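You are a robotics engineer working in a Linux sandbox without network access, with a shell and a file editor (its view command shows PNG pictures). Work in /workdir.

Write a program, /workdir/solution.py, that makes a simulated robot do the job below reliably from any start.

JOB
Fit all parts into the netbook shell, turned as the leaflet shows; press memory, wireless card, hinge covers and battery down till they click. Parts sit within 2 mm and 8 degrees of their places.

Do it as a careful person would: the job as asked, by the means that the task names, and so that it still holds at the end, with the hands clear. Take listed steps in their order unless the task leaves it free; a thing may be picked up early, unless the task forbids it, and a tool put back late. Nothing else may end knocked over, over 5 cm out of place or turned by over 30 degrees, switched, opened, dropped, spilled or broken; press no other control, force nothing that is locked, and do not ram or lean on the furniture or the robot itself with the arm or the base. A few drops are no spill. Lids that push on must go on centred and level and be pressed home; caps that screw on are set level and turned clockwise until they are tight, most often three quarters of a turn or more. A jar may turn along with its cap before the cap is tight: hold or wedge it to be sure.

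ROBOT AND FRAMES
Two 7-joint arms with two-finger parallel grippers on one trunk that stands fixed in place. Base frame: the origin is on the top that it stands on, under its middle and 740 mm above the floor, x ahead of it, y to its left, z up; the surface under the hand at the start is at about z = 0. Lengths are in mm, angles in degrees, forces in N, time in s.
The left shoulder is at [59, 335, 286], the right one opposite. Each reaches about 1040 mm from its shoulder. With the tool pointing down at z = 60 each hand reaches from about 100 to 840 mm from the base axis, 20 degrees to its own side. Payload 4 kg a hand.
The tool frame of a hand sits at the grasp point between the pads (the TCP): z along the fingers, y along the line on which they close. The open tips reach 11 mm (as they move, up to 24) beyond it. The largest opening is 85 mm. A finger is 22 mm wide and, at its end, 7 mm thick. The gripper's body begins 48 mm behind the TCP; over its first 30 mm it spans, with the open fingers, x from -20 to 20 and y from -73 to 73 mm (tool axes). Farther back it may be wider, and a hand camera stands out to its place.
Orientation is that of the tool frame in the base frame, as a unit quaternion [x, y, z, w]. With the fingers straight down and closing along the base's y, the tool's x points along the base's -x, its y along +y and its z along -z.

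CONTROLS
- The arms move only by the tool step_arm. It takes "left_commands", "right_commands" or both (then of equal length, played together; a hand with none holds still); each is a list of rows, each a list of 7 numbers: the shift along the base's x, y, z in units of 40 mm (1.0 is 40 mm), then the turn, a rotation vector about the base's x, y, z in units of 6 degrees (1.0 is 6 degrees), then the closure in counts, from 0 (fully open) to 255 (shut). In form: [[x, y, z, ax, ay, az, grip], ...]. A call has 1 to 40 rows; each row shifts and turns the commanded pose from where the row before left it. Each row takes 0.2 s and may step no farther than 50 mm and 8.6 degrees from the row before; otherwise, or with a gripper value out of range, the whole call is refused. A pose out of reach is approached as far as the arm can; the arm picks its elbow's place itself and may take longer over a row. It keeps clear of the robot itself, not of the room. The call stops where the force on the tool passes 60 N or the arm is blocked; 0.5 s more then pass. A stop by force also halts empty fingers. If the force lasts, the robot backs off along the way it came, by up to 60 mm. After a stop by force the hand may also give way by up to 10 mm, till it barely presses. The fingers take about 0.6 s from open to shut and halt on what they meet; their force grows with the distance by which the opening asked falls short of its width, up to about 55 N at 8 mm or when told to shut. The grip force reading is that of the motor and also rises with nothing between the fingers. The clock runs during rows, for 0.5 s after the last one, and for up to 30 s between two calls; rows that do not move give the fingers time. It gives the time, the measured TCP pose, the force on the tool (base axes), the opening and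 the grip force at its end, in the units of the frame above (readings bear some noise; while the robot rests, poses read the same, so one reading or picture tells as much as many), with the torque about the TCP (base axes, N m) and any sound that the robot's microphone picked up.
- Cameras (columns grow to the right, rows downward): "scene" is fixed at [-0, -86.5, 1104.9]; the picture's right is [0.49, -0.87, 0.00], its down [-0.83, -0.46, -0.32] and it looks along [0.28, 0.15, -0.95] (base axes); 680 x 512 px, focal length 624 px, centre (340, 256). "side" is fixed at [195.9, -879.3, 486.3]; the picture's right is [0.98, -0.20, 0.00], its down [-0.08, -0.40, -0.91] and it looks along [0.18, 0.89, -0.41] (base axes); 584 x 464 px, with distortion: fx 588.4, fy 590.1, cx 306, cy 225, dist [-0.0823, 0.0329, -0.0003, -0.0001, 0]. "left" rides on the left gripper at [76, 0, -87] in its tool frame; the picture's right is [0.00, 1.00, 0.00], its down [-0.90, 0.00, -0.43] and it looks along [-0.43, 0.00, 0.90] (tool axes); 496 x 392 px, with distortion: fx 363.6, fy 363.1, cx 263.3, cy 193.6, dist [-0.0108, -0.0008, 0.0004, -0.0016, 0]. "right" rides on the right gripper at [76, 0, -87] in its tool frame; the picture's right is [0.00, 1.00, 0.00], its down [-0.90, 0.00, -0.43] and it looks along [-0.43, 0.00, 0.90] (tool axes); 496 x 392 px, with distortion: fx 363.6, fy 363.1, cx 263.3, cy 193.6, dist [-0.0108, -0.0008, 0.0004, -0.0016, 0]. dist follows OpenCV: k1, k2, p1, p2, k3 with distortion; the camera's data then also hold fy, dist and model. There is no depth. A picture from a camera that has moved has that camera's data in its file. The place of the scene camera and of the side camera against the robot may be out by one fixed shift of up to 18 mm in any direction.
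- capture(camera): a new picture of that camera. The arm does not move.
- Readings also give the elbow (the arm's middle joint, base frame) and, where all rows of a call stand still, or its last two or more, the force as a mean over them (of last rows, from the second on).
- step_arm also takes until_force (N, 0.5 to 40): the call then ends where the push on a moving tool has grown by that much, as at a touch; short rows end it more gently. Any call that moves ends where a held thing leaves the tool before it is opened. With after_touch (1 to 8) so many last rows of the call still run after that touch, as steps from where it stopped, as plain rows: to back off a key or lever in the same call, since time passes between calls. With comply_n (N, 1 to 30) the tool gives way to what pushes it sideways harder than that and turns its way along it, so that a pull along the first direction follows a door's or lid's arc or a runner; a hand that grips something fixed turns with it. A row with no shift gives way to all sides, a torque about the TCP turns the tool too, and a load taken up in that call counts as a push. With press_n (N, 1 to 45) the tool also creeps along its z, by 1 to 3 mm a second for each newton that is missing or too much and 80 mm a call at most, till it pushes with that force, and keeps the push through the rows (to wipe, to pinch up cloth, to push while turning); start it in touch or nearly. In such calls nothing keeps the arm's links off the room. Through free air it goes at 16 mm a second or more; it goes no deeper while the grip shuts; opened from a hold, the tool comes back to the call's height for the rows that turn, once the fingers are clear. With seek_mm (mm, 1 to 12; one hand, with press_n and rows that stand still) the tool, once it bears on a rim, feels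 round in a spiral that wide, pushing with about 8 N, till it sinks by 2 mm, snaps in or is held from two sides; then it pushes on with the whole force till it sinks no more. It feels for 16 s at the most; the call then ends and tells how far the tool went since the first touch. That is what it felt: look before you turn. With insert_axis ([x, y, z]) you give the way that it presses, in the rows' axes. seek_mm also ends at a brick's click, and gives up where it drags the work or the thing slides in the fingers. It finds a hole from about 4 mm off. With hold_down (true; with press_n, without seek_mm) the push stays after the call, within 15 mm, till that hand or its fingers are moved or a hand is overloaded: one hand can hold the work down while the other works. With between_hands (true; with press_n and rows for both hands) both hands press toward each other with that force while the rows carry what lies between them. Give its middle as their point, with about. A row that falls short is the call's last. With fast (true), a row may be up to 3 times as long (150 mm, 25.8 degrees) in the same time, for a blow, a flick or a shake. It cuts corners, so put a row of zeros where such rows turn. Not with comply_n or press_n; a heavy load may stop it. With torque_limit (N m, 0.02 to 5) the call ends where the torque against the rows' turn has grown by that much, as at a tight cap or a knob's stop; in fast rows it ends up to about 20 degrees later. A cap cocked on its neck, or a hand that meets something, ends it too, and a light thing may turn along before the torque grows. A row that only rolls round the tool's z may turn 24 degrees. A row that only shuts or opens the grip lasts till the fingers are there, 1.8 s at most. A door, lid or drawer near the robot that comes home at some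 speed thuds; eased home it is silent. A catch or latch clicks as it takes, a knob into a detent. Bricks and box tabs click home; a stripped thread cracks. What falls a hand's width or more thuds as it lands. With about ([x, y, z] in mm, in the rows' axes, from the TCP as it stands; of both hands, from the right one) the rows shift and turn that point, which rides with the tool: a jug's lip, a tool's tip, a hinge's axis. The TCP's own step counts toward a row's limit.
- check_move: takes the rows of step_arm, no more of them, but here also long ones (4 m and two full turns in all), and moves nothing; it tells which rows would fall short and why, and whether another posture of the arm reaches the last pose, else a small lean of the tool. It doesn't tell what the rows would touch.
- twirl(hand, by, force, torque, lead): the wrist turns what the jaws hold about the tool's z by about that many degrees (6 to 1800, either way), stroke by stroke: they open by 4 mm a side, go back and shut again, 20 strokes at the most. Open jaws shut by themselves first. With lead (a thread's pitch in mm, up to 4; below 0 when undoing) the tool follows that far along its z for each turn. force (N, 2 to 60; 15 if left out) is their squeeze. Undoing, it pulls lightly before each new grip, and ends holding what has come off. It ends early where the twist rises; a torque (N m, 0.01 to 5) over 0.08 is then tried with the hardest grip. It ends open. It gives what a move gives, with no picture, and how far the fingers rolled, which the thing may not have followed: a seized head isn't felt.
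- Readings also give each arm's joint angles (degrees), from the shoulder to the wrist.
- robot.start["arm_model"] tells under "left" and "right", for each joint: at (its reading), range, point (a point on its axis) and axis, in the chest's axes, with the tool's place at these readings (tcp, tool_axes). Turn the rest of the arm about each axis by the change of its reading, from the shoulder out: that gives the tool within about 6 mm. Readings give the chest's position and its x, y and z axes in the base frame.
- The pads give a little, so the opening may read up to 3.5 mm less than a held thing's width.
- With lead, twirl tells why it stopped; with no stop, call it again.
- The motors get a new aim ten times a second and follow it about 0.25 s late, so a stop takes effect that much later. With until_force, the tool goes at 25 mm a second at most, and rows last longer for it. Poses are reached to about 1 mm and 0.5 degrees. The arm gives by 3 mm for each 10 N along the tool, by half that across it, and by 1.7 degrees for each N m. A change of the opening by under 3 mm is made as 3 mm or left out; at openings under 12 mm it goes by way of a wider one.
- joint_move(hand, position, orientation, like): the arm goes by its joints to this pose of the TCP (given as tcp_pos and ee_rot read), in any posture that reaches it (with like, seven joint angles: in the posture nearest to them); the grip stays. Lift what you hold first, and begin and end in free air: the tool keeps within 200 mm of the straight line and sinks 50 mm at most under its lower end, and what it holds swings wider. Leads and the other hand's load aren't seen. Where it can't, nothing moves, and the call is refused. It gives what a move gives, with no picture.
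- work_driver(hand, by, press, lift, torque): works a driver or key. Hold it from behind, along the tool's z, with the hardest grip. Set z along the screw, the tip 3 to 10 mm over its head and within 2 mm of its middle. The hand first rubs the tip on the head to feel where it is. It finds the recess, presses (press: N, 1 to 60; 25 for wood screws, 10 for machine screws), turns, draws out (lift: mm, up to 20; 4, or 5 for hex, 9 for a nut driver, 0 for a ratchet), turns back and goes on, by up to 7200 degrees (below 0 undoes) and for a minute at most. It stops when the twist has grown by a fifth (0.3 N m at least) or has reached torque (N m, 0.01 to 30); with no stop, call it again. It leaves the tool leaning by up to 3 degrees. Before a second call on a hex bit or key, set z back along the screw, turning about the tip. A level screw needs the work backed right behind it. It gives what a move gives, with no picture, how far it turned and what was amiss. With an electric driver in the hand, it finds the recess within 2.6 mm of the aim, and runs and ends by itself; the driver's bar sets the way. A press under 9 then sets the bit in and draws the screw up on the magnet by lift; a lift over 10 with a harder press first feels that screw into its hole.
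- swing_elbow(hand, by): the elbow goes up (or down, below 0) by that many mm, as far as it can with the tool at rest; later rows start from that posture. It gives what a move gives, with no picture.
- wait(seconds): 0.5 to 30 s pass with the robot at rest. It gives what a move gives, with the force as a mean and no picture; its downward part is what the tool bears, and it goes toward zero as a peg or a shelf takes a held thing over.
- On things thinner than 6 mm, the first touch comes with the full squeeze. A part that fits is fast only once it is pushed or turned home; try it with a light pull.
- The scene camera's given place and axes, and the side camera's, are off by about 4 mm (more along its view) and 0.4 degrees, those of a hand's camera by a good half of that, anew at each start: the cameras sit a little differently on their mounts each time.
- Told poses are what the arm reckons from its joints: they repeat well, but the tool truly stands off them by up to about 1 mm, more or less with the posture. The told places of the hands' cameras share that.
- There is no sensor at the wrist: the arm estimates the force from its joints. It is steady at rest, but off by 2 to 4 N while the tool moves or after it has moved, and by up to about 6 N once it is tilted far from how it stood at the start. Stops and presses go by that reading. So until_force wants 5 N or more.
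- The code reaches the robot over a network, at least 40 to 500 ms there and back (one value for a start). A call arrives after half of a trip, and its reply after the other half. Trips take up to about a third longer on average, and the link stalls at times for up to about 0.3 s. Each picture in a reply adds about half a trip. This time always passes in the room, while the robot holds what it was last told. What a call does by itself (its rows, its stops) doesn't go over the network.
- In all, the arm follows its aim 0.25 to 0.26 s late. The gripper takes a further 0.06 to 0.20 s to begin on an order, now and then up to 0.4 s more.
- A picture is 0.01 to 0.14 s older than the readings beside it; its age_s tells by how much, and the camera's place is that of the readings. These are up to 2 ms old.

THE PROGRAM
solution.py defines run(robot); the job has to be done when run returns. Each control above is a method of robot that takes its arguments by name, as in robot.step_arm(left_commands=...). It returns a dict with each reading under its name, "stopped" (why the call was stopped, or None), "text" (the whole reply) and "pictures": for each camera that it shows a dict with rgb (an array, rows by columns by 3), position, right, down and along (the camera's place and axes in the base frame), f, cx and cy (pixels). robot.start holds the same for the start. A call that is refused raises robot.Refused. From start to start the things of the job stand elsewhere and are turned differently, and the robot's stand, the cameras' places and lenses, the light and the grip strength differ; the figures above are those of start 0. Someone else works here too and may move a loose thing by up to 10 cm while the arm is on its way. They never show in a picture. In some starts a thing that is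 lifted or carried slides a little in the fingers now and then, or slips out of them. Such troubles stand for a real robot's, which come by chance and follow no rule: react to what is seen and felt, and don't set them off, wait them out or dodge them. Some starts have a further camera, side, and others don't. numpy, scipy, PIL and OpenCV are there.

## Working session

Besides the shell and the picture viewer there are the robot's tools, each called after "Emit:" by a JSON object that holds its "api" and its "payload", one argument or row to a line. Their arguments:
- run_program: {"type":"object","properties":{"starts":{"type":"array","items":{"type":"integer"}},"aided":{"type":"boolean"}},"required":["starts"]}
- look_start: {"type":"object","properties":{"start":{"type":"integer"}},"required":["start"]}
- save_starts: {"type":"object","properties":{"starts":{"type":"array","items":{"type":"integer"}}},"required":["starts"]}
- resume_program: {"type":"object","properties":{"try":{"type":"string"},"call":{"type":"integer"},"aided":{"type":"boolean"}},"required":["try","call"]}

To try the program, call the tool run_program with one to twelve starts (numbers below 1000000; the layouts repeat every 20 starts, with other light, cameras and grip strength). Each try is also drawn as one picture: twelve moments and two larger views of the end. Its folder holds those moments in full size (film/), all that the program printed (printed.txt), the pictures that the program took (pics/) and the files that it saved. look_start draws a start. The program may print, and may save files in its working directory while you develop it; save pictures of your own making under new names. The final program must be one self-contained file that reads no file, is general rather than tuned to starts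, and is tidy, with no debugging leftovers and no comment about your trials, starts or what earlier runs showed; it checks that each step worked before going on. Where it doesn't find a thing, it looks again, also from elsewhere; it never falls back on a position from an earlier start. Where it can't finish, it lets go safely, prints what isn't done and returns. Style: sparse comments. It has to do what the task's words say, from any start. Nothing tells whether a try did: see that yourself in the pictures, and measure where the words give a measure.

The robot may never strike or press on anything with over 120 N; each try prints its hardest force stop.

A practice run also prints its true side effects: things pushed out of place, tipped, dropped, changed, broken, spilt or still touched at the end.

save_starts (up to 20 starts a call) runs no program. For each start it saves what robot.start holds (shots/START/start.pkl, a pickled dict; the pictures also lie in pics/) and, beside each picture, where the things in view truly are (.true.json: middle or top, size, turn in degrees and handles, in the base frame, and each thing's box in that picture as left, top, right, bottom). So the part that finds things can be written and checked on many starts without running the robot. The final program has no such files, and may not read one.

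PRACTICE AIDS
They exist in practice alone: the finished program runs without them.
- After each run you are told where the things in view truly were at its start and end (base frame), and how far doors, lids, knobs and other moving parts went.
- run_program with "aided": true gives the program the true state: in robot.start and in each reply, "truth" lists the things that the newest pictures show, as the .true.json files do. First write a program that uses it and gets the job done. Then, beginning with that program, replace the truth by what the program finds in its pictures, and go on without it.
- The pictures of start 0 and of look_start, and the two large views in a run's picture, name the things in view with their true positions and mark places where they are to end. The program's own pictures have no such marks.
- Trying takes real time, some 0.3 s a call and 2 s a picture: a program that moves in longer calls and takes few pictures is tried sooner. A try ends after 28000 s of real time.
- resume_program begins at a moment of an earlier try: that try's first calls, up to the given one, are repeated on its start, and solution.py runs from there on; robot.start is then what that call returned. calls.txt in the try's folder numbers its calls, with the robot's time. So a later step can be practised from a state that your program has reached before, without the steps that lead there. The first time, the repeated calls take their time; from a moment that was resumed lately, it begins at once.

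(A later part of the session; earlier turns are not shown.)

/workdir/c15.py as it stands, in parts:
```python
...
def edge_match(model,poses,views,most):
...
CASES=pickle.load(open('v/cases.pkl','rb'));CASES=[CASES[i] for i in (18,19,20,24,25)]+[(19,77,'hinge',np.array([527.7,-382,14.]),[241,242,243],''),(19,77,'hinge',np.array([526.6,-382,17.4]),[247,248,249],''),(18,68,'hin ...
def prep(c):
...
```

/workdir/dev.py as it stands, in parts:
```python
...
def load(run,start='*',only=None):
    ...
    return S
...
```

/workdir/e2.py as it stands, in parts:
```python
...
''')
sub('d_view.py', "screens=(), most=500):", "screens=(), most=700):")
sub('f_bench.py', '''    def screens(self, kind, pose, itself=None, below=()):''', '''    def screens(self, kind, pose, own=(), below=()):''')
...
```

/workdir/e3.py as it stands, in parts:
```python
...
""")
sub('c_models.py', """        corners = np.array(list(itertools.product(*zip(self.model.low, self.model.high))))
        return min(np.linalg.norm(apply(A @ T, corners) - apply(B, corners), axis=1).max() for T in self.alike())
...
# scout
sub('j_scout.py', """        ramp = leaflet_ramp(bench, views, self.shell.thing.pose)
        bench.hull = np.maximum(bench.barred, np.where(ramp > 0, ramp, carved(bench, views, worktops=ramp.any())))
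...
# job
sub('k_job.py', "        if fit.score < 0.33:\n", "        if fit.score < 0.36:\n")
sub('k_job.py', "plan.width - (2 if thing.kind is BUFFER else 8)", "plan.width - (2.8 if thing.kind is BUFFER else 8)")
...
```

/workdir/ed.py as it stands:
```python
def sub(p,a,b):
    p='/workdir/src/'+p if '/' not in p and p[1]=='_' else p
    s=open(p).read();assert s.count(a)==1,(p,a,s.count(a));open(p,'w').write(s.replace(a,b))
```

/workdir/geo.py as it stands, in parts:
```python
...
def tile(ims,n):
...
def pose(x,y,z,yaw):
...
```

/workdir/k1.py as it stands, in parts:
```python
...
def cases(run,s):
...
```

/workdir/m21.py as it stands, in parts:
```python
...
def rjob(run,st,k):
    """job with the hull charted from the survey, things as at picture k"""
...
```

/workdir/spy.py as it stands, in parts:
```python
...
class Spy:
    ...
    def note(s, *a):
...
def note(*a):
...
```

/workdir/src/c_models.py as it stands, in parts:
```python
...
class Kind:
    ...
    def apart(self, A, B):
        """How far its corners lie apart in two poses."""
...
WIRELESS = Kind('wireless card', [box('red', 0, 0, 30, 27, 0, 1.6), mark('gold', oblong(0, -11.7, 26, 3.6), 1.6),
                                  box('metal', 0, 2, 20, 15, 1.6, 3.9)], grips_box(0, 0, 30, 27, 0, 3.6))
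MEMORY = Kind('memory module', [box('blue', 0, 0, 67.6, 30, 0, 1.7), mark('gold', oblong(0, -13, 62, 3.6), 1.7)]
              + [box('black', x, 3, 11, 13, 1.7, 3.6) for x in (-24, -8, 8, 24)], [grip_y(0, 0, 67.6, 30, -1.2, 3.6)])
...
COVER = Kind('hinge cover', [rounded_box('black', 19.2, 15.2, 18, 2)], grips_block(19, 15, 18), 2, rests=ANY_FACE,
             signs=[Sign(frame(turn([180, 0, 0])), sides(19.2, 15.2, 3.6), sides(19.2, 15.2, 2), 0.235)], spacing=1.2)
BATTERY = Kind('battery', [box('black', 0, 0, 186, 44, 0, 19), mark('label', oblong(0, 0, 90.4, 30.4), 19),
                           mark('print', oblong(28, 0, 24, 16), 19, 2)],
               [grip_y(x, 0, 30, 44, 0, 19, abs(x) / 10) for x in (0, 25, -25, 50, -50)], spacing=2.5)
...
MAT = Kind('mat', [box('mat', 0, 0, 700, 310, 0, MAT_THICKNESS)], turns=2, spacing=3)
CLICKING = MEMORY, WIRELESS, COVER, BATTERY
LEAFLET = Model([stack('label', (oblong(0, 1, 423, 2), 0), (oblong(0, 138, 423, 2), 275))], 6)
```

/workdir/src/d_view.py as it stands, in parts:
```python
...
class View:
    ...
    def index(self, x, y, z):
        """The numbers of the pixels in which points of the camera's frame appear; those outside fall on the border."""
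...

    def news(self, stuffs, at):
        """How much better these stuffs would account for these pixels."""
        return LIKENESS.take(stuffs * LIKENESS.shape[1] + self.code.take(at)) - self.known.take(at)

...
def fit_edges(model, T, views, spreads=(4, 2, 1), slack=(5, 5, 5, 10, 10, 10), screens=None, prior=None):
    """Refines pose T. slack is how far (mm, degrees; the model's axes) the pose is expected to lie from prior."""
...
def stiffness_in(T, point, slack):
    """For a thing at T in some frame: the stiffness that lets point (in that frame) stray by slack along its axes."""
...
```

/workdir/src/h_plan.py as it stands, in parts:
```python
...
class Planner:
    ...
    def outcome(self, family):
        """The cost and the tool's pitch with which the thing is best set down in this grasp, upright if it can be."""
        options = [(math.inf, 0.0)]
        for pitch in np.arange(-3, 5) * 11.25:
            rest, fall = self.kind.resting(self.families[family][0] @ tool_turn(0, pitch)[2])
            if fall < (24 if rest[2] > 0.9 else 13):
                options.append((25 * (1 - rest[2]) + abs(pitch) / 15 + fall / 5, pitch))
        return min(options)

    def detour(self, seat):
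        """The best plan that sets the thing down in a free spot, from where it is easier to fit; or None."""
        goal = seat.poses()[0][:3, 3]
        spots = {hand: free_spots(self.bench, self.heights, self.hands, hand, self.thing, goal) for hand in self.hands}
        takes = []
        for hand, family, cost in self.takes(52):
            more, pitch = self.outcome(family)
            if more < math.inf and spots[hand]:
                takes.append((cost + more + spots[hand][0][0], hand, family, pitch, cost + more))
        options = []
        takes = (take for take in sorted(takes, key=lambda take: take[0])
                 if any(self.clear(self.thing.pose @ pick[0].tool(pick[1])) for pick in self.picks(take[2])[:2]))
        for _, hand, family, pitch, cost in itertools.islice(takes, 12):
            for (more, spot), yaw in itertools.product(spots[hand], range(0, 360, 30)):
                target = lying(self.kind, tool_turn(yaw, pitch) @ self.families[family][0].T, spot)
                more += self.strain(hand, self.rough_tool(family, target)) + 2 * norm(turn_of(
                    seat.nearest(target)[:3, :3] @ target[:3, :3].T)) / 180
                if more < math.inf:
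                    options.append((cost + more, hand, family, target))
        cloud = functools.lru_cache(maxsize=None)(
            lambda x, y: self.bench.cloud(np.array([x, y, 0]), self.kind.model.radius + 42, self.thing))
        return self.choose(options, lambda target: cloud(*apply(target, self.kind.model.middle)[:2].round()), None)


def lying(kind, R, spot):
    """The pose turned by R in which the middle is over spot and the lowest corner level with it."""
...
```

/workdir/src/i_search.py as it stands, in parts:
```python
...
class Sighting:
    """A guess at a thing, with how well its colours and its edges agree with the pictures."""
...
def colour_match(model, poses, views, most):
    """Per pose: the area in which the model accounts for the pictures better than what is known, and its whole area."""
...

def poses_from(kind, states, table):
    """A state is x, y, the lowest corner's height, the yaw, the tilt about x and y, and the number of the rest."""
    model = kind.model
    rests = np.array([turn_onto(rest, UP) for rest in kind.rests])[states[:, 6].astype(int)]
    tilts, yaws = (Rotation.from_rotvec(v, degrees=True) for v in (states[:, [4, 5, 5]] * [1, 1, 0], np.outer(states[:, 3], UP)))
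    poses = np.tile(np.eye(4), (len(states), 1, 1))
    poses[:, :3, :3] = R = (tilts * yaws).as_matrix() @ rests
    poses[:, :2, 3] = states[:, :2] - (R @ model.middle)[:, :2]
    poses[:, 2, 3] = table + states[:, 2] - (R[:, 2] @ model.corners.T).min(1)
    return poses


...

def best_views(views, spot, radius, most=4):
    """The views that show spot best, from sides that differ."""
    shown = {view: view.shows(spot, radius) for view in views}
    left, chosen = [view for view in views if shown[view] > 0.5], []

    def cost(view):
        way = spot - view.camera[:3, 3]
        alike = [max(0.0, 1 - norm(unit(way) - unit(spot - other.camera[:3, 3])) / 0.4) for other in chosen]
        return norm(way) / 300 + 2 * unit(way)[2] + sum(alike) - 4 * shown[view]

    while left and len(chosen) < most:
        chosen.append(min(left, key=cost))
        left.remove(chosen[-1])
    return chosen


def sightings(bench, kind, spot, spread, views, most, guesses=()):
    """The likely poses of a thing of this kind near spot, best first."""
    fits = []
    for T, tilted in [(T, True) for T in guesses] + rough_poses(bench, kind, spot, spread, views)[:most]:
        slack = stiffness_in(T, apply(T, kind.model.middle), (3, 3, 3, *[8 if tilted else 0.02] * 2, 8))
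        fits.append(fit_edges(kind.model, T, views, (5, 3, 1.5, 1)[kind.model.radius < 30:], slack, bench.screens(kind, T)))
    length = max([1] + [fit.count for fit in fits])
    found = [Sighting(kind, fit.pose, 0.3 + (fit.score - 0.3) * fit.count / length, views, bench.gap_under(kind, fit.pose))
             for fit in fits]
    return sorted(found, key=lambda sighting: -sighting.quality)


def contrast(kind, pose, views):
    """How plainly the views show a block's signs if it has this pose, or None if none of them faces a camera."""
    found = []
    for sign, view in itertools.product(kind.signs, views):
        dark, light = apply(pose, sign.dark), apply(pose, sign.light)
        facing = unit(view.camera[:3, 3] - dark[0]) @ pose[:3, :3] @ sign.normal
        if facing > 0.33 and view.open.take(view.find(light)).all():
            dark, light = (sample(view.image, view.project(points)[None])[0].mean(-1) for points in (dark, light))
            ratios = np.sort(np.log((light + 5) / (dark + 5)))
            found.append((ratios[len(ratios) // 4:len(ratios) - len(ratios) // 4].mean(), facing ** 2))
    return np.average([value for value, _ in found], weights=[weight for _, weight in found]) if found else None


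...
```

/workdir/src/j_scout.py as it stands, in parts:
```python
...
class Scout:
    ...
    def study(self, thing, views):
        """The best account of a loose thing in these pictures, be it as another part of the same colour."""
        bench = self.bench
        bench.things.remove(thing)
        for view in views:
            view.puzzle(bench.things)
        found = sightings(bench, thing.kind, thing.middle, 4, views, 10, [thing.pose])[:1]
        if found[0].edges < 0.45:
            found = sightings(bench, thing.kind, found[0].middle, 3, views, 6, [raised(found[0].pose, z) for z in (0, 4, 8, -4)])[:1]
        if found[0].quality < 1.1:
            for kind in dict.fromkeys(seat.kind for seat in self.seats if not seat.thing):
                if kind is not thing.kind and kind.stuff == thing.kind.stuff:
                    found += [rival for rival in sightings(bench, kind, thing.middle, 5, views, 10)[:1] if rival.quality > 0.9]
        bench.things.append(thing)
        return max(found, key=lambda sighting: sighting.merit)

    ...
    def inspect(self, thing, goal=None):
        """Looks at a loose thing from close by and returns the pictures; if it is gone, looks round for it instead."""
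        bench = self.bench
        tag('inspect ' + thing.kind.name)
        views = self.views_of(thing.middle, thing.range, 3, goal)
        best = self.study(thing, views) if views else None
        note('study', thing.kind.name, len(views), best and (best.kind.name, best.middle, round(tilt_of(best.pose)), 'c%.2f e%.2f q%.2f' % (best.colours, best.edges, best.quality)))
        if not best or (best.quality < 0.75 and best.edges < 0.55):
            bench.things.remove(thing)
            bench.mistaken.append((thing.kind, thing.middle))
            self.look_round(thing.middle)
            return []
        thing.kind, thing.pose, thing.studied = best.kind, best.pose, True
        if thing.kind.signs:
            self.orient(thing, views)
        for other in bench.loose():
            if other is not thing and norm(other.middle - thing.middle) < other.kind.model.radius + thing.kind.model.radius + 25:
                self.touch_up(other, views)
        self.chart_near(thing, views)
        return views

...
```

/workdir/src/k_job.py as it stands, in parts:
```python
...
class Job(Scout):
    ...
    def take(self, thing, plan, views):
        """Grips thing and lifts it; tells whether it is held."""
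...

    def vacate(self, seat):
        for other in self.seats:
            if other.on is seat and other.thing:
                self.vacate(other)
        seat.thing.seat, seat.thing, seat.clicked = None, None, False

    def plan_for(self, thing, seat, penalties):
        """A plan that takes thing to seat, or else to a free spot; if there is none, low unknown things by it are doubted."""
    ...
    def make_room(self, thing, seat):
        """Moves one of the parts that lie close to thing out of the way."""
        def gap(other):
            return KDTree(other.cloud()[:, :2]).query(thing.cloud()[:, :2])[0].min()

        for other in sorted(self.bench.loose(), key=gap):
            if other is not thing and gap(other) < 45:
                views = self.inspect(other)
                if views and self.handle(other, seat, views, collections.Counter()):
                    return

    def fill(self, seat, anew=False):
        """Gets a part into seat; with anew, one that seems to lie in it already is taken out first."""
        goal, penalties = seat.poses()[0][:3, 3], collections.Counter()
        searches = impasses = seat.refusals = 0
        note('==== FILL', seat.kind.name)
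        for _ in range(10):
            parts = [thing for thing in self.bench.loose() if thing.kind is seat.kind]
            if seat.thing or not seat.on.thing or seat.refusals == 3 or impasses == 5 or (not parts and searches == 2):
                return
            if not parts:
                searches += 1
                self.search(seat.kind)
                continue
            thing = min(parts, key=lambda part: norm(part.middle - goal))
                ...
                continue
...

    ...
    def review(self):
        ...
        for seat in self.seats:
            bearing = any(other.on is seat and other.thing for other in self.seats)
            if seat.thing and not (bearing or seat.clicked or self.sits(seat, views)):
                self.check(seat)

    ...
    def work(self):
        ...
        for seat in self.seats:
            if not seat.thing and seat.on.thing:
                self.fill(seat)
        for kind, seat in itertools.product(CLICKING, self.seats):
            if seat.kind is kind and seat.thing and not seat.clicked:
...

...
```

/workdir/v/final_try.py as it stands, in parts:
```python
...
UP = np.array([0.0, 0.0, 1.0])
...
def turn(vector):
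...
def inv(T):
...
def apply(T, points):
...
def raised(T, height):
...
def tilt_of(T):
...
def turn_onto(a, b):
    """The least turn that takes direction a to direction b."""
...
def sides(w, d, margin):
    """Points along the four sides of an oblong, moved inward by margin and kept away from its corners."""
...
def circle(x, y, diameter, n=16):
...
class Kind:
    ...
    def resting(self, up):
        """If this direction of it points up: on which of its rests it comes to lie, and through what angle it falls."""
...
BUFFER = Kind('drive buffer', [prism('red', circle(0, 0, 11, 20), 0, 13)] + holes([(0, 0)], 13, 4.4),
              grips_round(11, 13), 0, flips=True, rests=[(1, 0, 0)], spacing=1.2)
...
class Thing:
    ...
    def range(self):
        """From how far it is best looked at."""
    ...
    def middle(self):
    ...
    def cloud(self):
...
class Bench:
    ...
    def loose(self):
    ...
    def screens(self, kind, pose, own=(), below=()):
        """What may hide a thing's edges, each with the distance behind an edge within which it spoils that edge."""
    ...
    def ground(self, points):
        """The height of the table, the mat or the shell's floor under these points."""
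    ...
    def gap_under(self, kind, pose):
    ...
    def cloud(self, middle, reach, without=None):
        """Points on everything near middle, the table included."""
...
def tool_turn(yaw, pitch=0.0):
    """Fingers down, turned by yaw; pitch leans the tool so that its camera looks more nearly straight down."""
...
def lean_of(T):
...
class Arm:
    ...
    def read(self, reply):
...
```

```bash
cd /workdir && export OMP_NUM_THREADS=1 OPENBLAS_NUM_THREADS=1 && python3 - <<'EOF'
from ed import sub
sub('d_view.py', """    def news(self, stuffs, at):
""", '''    @functools.cached_property
    def grain(self):
        """Per pixel: how plainly edges run nearby, as a complex number with twice the angle of their normal."""
        down, right = np.gradient(self.image, axis=(0, 1))
        slope = np.square(right + 1j * down).mean(-1)
        return ndimage.gaussian_filter(slope / (np.abs(slope) + 7.0 ** 2), 1.8).astype(np.complex64)

    def news(self, stuffs, at):
''')
s=open('src/i_search.py').read()
a,b=s.index('def poses_from('),s.index('def best_views(')
s=s[:a]+'''def edge_match(model, poses, views, most):
    """Per pose: the share of the model's edges along which the pictures have edges too."""
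    step = max(1, len(model.edge_points) // most)
    points = np.c_[model.edge_points, np.ones(len(model.edge_points))][::step].T
    gained, length = np.zeros(len(poses)), np.zeros(len(poses))
    for view in views:
        A = inv(view.camera) @ poses
        (x, y, z), (dx, dy, dz) = ([A[:, k, :len(p)] @ p for k in range(3)] for p in (points, model.edge_ways[::step].T))
        along, at = dx - dz * x / z + 1j * (dy - dz * y / z), view.index(x, y, z)
        facing = np.einsum('njk,nj->nk', A[:, :3, :3], A[:, :3, 3]) @ model.sides[::step].transpose(1, 2, 0) < 0
        shown = facing.any(0) & view.open.take(at)
        gained += (shown * np.maximum(-(view.grain.take(at) * along.conj() ** 2).real, 0)).sum(1)
        length += (shown * np.abs(along) ** 2).sum(1)
    return gained / np.maximum(length, 1)


def poses_from(model, rests, states, table):
    """A state is x, y, the lowest corner's height, the yaw, the tilt about x and y, and the number of the rest."""
    rests = np.array([turn_onto(rest, UP) for rest in rests])[states[:, 6].astype(int)]
    tilts, yaws = (Rotation.from_rotvec(v, degrees=True) for v in (states[:, [4, 5, 5]] * [1, 1, 0], np.outer(states[:, 3], UP)))
    poses = np.tile(np.eye(4), (len(states), 1, 1))
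    poses[:, :3, :3] = R = (tilts * yaws).as_matrix() @ rests
    poses[:, :2, 3] = states[:, :2] - (R @ model.middle)[:, :2]
    poses[:, 2, 3] = table + states[:, 2] - (R[:, 2] @ model.corners.T).min(1)
    return poses


def rough_poses(bench, kind, spot, spread, views, keen):
    """Poses near spot whose colours match well: half of them lying flat, half tilted, on each of the kind's rests.
    A keen search tries more poses, heeds the edges too, and reckons with a card that has tumbled."""
    model, rng, tries = kind.model, bench.rng, 14
    n, kept, rounds = (1500, 16, 16) if keen else (500, 6, 11)
    rests = np.vstack([np.eye(3), -np.eye(3)]) if keen and kind in CARDS else kind.rests
    tilt = 7 if model.radius > 45 else 20 if keen else 16
    lowest = bench.ground(circle(*spot[:2], 2 * (model.radius + spread))).min() - bench.table

    def match(states, most):
        poses = poses_from(model, rests, states.reshape(-1, 7), bench.table)
        gained, area = colour_match(model, poses, views, 120 if keen else most)
        return gained / np.maximum(area, 1) + 3 * edge_match(model, poses, views, 120) if keen else gained

    groups = np.array(list(itertools.product(range(len(rests)), (0, 1))))
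    rest, tilted = np.repeat(groups, n, 0).T
    N = len(rest)
    states = np.c_[rng.normal(spot[:2], spread, (N, 2)), rng.choice([0, 8, 8, 15], N).clip(lowest), rng.uniform(0, 360, N),
                   rng.normal(0, tilt, (N, 2)) * tilted[:, None], rest]
    best = np.concatenate([np.argsort(-match(states[k:k + n], 120))[:kept] + k for k in range(0, N, n)])
    states, tilted = states[best], tilted[best]
    for scale in np.geomspace(1, 0.1, rounds):
        steps = rng.normal(0, scale, (len(states), tries, 7)) * [spread / 2 + 1, spread / 2 + 1, 4, 14, tilt / 2, tilt / 2, 0]
        steps *= rng.random(steps.shape) < 0.6
        steps[:, :, 4:6] *= tilted[:, None, None]
        steps[:, 0] = 0
        trials = states[:, None] + steps
        trials[..., 2] = np.clip(trials[..., 2], max(0, lowest - 2), 32)
        trials[..., 4:6] = np.clip(trials[..., 4:6], -40, 40)
        scores = match(trials, 260).reshape(-1, tries)
        states, scores = trials[np.arange(len(states)), scores.argmax(1)], scores.max(1)
    poses, found = poses_from(model, rests, states, bench.table), []
    leading = (scores.reshape(-1, kept) == scores.reshape(-1, kept).max(1, keepdims=True)).ravel()
    for k in np.lexsort([-scores, ~(leading | keen)]):
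        if len(found) < 10 and scores[k] > 0.7 * scores.max() and not any(
                tilted[k] == t and kind.apart(poses[k], T) < 2.5 + model.radius / 12 for T, t in found):
            found.append((poses[k], tilted[k]))
    return found


'''+s[b:]
a,b=s.index('def sightings('),s.index('def contrast(')
s=s[:a]+'''def sightings(bench, kind, spot, spread, views, most, guesses=()):
    """The likely poses of a thing of this kind near spot, best first. Where the best is doubtful, a keen search follows."""
    fits, starts = [], [(T, True) for T in guesses]
    for keen in (False, True):
        for T, tilted in starts + rough_poses(bench, kind, spot, spread, views, keen)[:most]:
            slack = stiffness_in(T, apply(T, kind.model.middle), (3, 3, 3, *[8 if tilted else 0.02] * 2, 8))
            fits.append(fit_edges(kind.model, T, views, (5, 3, 1.5, 1)[kind.model.radius < 30:], slack, bench.screens(kind, T)))
        length = max([1] + [fit.count for fit in fits])
        found = sorted((Sighting(kind, fit.pose, 0.3 + (fit.score - 0.3) * fit.count / length, views, bench.gap_under(kind, fit.pose))
                        for fit in fits), key=lambda sighting: -sighting.quality)
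        if not (found and kind.grips and 0.42 < found[0].quality < 0.95 and found[0].edges < 0.48):
            break
        spot, starts = found[0].middle, []
    return found


'''+s[b:]
open('src/i_search.py','w').write(s)
sub('c_models.py', "CLICKING = MEMORY, WIRELESS, COVER, BATTERY\n", "CARDS = MEMORY, WIRELESS\nCLICKING = *CARDS, COVER, BATTERY\n")
sub('j_scout.py', """        if found[0].edges < 0.45:
            found = sightings(bench, thing.kind, found[0].middle, 3, views, 6, [raised(found[0].pose, z) for z in (0, 4, 8, -4)])[:1]
""", "")
EOF
cat > c16.py <<'EOF'
from c15 import *
C=pickle.load(open('v/cases.pkl','rb'))+CASES[5:]+[(18,66,'flash drive',np.array([401,-193,22.]),[59,60,61],''),(19,75,'wireless card',np.array([355,-130,30.]),[145,146,147],'')]
for i,c in list(enumerate(C))[int(sys.argv[1])::2]:
    b,V,kind,P=prep(c);r=[];t=time.time()
    for seed in range(3):
        b.rng=np.random.default_rng(seed);x=sightings(b,kind,P,4,V,10)[0];r.append('%2.0f/%3.0f t%3.0f z%2.0f'%(100*x.edges,100*x.quality,tilt_of(x.pose),x.middle[2]))
    print('%2d %d %d %-14s'%(i,*c[:3]),c[5][-22:],' | '.join(r),'%.1fs'%((time.time()-t)/3),flush=True)
EOF
python3 c16.py 0 > v/t1.txt 2>&1 & python3 c16.py 1 > v/t2.txt 2>&1; wait; sort -n v/t1.txt v/t2.txt
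```

```text
 0 18 60 heat sink      'c0.76 e0.33 q0.91') 50/115 t 11 z25 | 49/114 t 11 z25 | 50/115 t 11 z25 0.5s
 1 18 60 battery        'c0.48 e0.68 q0.76') 67/108 t  8 z33 | 69/109 t  8 z33 | 68/109 t  8 z33 1.0s
 2 18 60 battery        'c0.48 e0.67 q0.77') 68/112 t  9 z33 | 67/112 t  9 z33 | 67/112 t  9 z33 0.7s
 3 18 61 flash drive    'c0.29 e0.71 q0.70') 71/106 t  7 z22 | 71/106 t  7 z22 | 71/106 t  7 z22 0.5s
 4 18 66 flash drive    'c0.34 e0.67 q0.68') 67/100 t  0 z21 | 67/100 t  0 z21 | 67/100 t  0 z21 0.5s
 5 18 66 flash drive    'c0.33 e0.64 q0.67') 65/ 99 t  0 z21 | 64/ 98 t  0 z21 | 65/ 99 t  0 z21 0.6s
 6 18 68 battery        'c0.43 e0.64 q0.69') 64/ 83 t  6 z34 | 64/ 82 t  6 z34 | 64/ 82 t  6 z34 0.9s
 7 18 68 battery        'c0.47 e0.70 q0.70') 71/100 t  8 z33 | 70/ 99 t  8 z33 | 70/ 99 t  8 z33 0.9s
 8 18 68 wireless card  'c0.49 e0.39 q0.87') 50/138 t177 z23 | 49/138 t177 z23 | 49/138 t177 z23 2.9s
 9 18 68 wireless card  'c0.49 e0.38 q0.86') 50/138 t175 z23 | 50/138 t174 z23 | 51/138 t175 z23 2.9s
10 18 69 flash drive    'c0.27 e0.74 q0.75') 74/112 t 14 z23 | 74/112 t 14 z23 | 74/112 t 14 z23 0.6s
11 18 71 flash drive    'c0.27 e0.69 q0.73') 69/120 t 11 z22 | 69/120 t 11 z22 | 69/120 t 11 z22 0.4s
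12 18 71 wireless card  'c0.37 e0.43 q0.73') 48/111 t163 z23 | 47/109 t162 z24 | 46/108 t162 z24 3.0s
13 18 71 fan            'c0.27 e0.23 q0.14') 58/ 80 t  0 z27 | 58/ 80 t  0 z27 | 58/ 80 t  0 z27 0.8s
14 18 71 fan            'c0.47 e0.58 q0.78') 58/ 82 t  0 z27 | 58/ 82 t  0 z27 | 58/ 82 t  0 z27 0.8s
15 18 71 heat sink      'c0.51 e0.34 q0.73') 49/ 94 t 48 z24 | 50/ 95 t 48 z24 | 52/ 98 t 46 z25 1.1s
16 19 68 coin cell      , 'c0.35 e0.49 q0.75') 54/ 81 t 38 z27 | 56/ 81 t 31 z26 | 57/ 82 t 32 z26 0.2s
17 19 68 memory module  'c0.31 e0.51 q0.69') 48/101 t 27 z26 | 70/128 t 30 z26 | 70/128 t 30 z26 1.3s
18 19 70 hinge          'c0.47 e0.36 q0.63') 54/ 99 t 31 z26 | 54/100 t 32 z26 | 54/ 99 t 31 z26 1.3s
19 19 70 hinge          'c0.50 e0.40 q0.71') 52/ 96 t 33 z29 | 51/ 96 t 33 z29 | 51/ 95 t 33 z29 2.3s
20 19 72 hinge          'c0.40 e0.42 q0.53') 62/ 97 t 36 z25 | 62/ 96 t 36 z25 | 62/ 97 t 36 z25 1.6s
21 19 74 heat sink      'c0.59 e0.32 q0.72') 51/113 t 40 z23 | 51/113 t 40 z23 | 51/113 t 40 z23 1.4s
22 19 75 wireless card  'c0.46 e0.35 q0.70') 20/ 39 t 39 z29 | 46/118 t135 z29 | 45/117 t135 z29 2.5s
23 19 75 wireless card  'c0.46 e0.34 q0.70') 45/117 t135 z29 | 44/116 t135 z29 | 46/118 t135 z29 3.0s
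24 19 75 hinge          'c0.52 e0.26 q0.58') 45/ 62 t 31 z26 | 47/ 62 t 31 z26 | 48/ 64 t 31 z26 2.2s
25 19 75 hinge          'c0.54 e0.26 q0.55') 50/ 64 t 31 z26 | 51/ 66 t 31 z26 | 51/ 65 t 31 z26 2.2s
26 19 77 hinge           52/ 89 t 31 z14 | 52/ 89 t 31 z14 | 52/ 89 t 31 z14 1.7s
27 19 77 hinge           53/ 92 t 31 z15 | 53/ 92 t 31 z15 | 54/ 93 t 31 z15 1.8s
28 18 68 hinge           49/ 86 t  7 z24 | 49/ 87 t  7 z24 | 49/ 86 t  7 z24 0.6s
29 19 77 hinge           21/ 60 t  0 z16 | 24/ 60 t  6 z17 | 24/ 60 t  5 z17 1.9s
30 18 66 flash drive     54/ 92 t 10 z24 | 54/ 92 t 10 z24 | 54/ 92 t 10 z24 0.8s
31 19 75 wireless card   52/128 t135 z29 | 50/125 t135 z29 | 52/128 t135 z29 3.1s
```

```bash
cd /workdir && export OMP_NUM_THREADS=1 OPENBLAS_NUM_THREADS=1 && python3 - <<'EOF'
from ed import sub
sub('i_search.py', "0.42 < found[0].quality < 0.95", "0.35 < found[0].quality < 0.95")
sub('j_scout.py', "(best.quality < 0.75 and best.edges < 0.55)", "(best.quality < 0.75 and best.quality + 2 * best.edges < 1.45)")
sub('h_plan.py', '''        """The cost and the tool's pitch with which the thing is best set down in this grasp, upright if it can be."""
        options = [(math.inf, 0.0)]
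        for pitch in np.arange(-3, 5) * 11.25:
            rest, fall = self.kind.resting(self.families[family][0] @ tool_turn(0, pitch)[2])
            if fall < (24 if rest[2] > 0.9 else 13):
                options.append((25 * (1 - rest[2]) + abs(pitch) / 15 + fall / 5, pitch))
        return min(options)
''', '''        """The cost and the tool's pitch with which the thing is best set down in this grasp, upright if it can be.
        A card that lies upside down can only be stood on its edge, to tip over from there."""
        options = [(math.inf, 0.0)]
        for pitch in np.arange(-3, 7) * 11.25:
            rest, fall = self.kind.resting(self.families[family][0] @ tool_turn(0, pitch)[2])
            if fall < (24 if rest[2] > 0.9 else 13) and pitch < 50:
                options.append((25 * (1 - rest[2]) + abs(pitch) / 15 + fall / 5, pitch))
            elif fall < 84 and self.kind in CARDS:
                options.append((20 + abs(pitch) / 15 + fall / 5, pitch))
        return min(options)
''')
sub('h_plan.py', """                target = lying(self.kind, tool_turn(yaw, pitch) @ self.families[family][0].T, spot)
""", """                R = tool_turn(yaw, pitch) @ self.families[family][0].T
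                target = raised(lying(self.kind, R, spot), 1.3 * max(0.0, pitch - 52))
""")
sub('k_job.py', '''        """Moves one of the parts that lie close to thing out of the way."""
        def gap(other):
            return KDTree(other.cloud()[:, :2]).query(thing.cloud()[:, :2])[0].min()

        for other in sorted(self.bench.loose(), key=gap):
            if other is not thing and gap(other) < 45:
                views = self.inspect(other)
''', '''        """Moves one of the parts that lie close to thing out of the way, even out of its seat."""
        def gap(other):
            return KDTree(other.cloud()[:, :2]).query(thing.cloud()[:, :2])[0].min() + 33 * bool(other.seat)

        seated = [other.thing for other in self.seats
                  if other.thing and other.kind is not seat.kind and not (other.clicked or other is seat.on or self.bears(other))]
        for other in sorted(self.bench.loose() + seated, key=gap):
            if other is not thing and gap(other) < 45:
                if other.seat:
                    self.vacate(other.seat)
                views = self.inspect(other)
''')
sub('k_job.py', """    def vacate(self, seat):
""", """    def bears(self, seat):
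        return any(other.on is seat and other.thing for other in self.seats)

    def vacate(self, seat):
""")
sub('k_job.py', """            bearing = any(other.on is seat and other.thing for other in self.seats)
            if seat.thing and not (bearing or seat.clicked""", """            if seat.thing and not (self.bears(seat) or seat.clicked""")
sub('k_job.py', """            if not seat.thing and seat.on.thing:
                self.fill(seat)
        for kind""", """            for due in [seat] + [other for other in self.seats if other.thing]:
                self.fill(due)
        for kind""")
sub('k_job.py', "        note('==== FILL', seat.kind.name)\n", "        note(None if seat.thing else '==== FILL', seat.kind.name)\n")
EOF
cat > c17.py <<'EOF'
from m21 import *
def desc(plan,th): return plan and (plan.hand.side,plan.family,round(plan.cost,1),plan.width,plan.spare,'seat' if plan.seat else (plan.target[:3,3].round(),round(tilt_of(plan.target))),round(lean_of(th.pose@plan.grasp)),round(lean_of(plan.target@plan.grasp)))
j,V,S=rjob(19,68,111);b=j.bench
th=next(t for t in b.loose() if t.kind is BUFFER);seat=next(s for s in j.seats if s.kind is BUFFER and not s.thing)
print(th.middle,tilt_of(th.pose),desc(j.plan_for(th,seat,collections.Counter()),th))
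for o in [s.thing for s in j.seats if s.thing]:
    g=KDTree(o.cloud()[:,:2]).query(th.cloud()[:,:2])[0].min()
    if g<14:
        p0=desc(j.plan_for(o,seat,collections.Counter()),o) if o.kind is not BUFFER else None
        b.things.remove(o);print(' without',o.kind.name,round(g,1),desc(j.plan_for(th,seat,collections.Counter()),th),'| its own',p0);b.things.append(o)
from c15 import prep
C=pickle.load(open('v/cases.pkl','rb'))
for c in (C[8],C[12],C[23]):
    b,V,kind,P=prep(c);x=sightings(b,kind,P,4,V,10)[0]
    j,_,S=rjob(c[0],c[1],c[4][0]);b=j.bench;b.things=[t for t in b.things if not(t.kind is kind and not t.seat)];th=Thing(kind,x.pose);b.things.append(th)
    seat=next(s for s in j.seats if s.kind is kind);t=time.time()
    print(c[:3],round(tilt_of(th.pose)),desc(j.plan_for(th,seat,collections.Counter()),th),round(time.time()-t,1))
    th.pose=lying(kind,turn([180,0,0]),np.array([*apply(b.things[0].pose,[-230,-20,0])[:2],b.table+8]));print('   on the mat',desc(j.plan_for(th,seat,collections.Counter()),th))
EOF
python3 c17.py
```

```text
[303.85 -98.43  16.51] 90.00008505426159 None
 without speaker 3.6 ('right', 443, np.float64(22.8), 11, 1.7, (array([ 418., -205.,   10.]), 23), 34, 34) | its own ('left', 0, np.float64(3.4), 20, 4.0, (array([ 208., -162.,    8.]), 0), 0, 0)
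 without flash drive 8.0 None | its own ('left', 96, np.float64(5.1), 39, 4.0, (array([  78., -118.,   -0.]), 0), 0, 0)
 without port board 0.3 None | its own ('left', 0, np.float64(3.5), 16, 4.0, (array([ 208., -162.,    8.]), 0), 0, 0)
(18, 68, 'wireless card') 177 None 0.6
   on the mat None
(18, 71, 'wireless card') 163 ('right', 12, np.float64(47.0), 30, 4.0, (array([ 448., -261.,   40.]), 68), 31, 67) 0.3
   on the mat None
(19, 75, 'wireless card') 135 ('left', 9, np.float64(41.6), 30, 4.0, (array([292., -53.,  36.]), 34), 35, 68) 0.3
   on the mat None
```

```bash
cd /workdir && ls && wc -l src/* && cat mk.sh && cat final.py
```

```text
X18.pkl
__pycache__
at.py
at2.py
body.py
body_close.py
body_drop.py
body_survey.py
body_thin.py
brief.py
c1.py
c10.py
c11.py
c12.py
c13.py
c14.py
c15.py
c16.py
c17.py
c2.py
c3.py
c4.py
c5.py
c6.py
c7.py
c8.py
c9.py
cal.pkl
col.npy
coln.npy
dev.py
e1.py
e2.py
e3.py
ed.py
ev.py
ex.py
fake.py
fin.py
final.py
gains.pkl
geo.py
ih.py
k1.py
k2.py
k3.py
kin.py
land.py
lg.py
lint.py
m2.py
m20.py
m21.py
m22.py
m23.py
m24.py
m3.py
m4.py
m5.py
m6.py
m7.py
m_shell.py
mk.sh
mounts.pkl
old
ov.py
par_shell.pkl
par_shell2.pkl
pics
runs
rv.py
s1.py
s10.py
s11.py
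s2.py
s3.py
s4.py
s5.py
s6.py
s7.py
s8.py
s9.py
sf.py
shots
sl.py
solution.py
spy.py
src
st.py
st2.py
st3.py
start0
sv.py
t1.py
t10.py
t11.py
t12.py
t13.py
t14.py
t2.py
t20.py
t21.py
t22.py
t23.py
t24.py
t3.py
t3d.py
t4.py
t5.py
t6.py
t7.py
t8.py
t9.py
untaken.py
v
   238 src/a_base.py
    46 src/b_stuff.py
   225 src/c_models.py
   254 src/d_view.py
   145 src/f_bench.py
   423 src/g_arm.py
   224 src/h_plan.py
    96 src/i_find.py
   260 src/i_search.py
   224 src/j_scout.py
   413 src/k_job.py
    16 src/l_run.py
  2564 total
#!/bin/bash
cd /workdir; cat src/*.py spy.py ${1:-body.py} > solution.py; python3 -m py_compile solution.py
# builds the tidy file: python3 final.py [out]
import glob,re,sys,py_compile
out=sys.argv[1] if len(sys.argv)>1 else '/workdir/solution.py'
text=''.join(open(f).read() for f in sorted(glob.glob('/workdir/src/*.py')))
text=''.join(l for l in text.splitlines(True) if not re.match(r'\s*(note|tag)\(',l))
text=re.sub(r'\n+(# -{20,})',r'\n\n\n\1',text)
open(out,'w').write(text);py_compile.compile(out,doraise=True)
```

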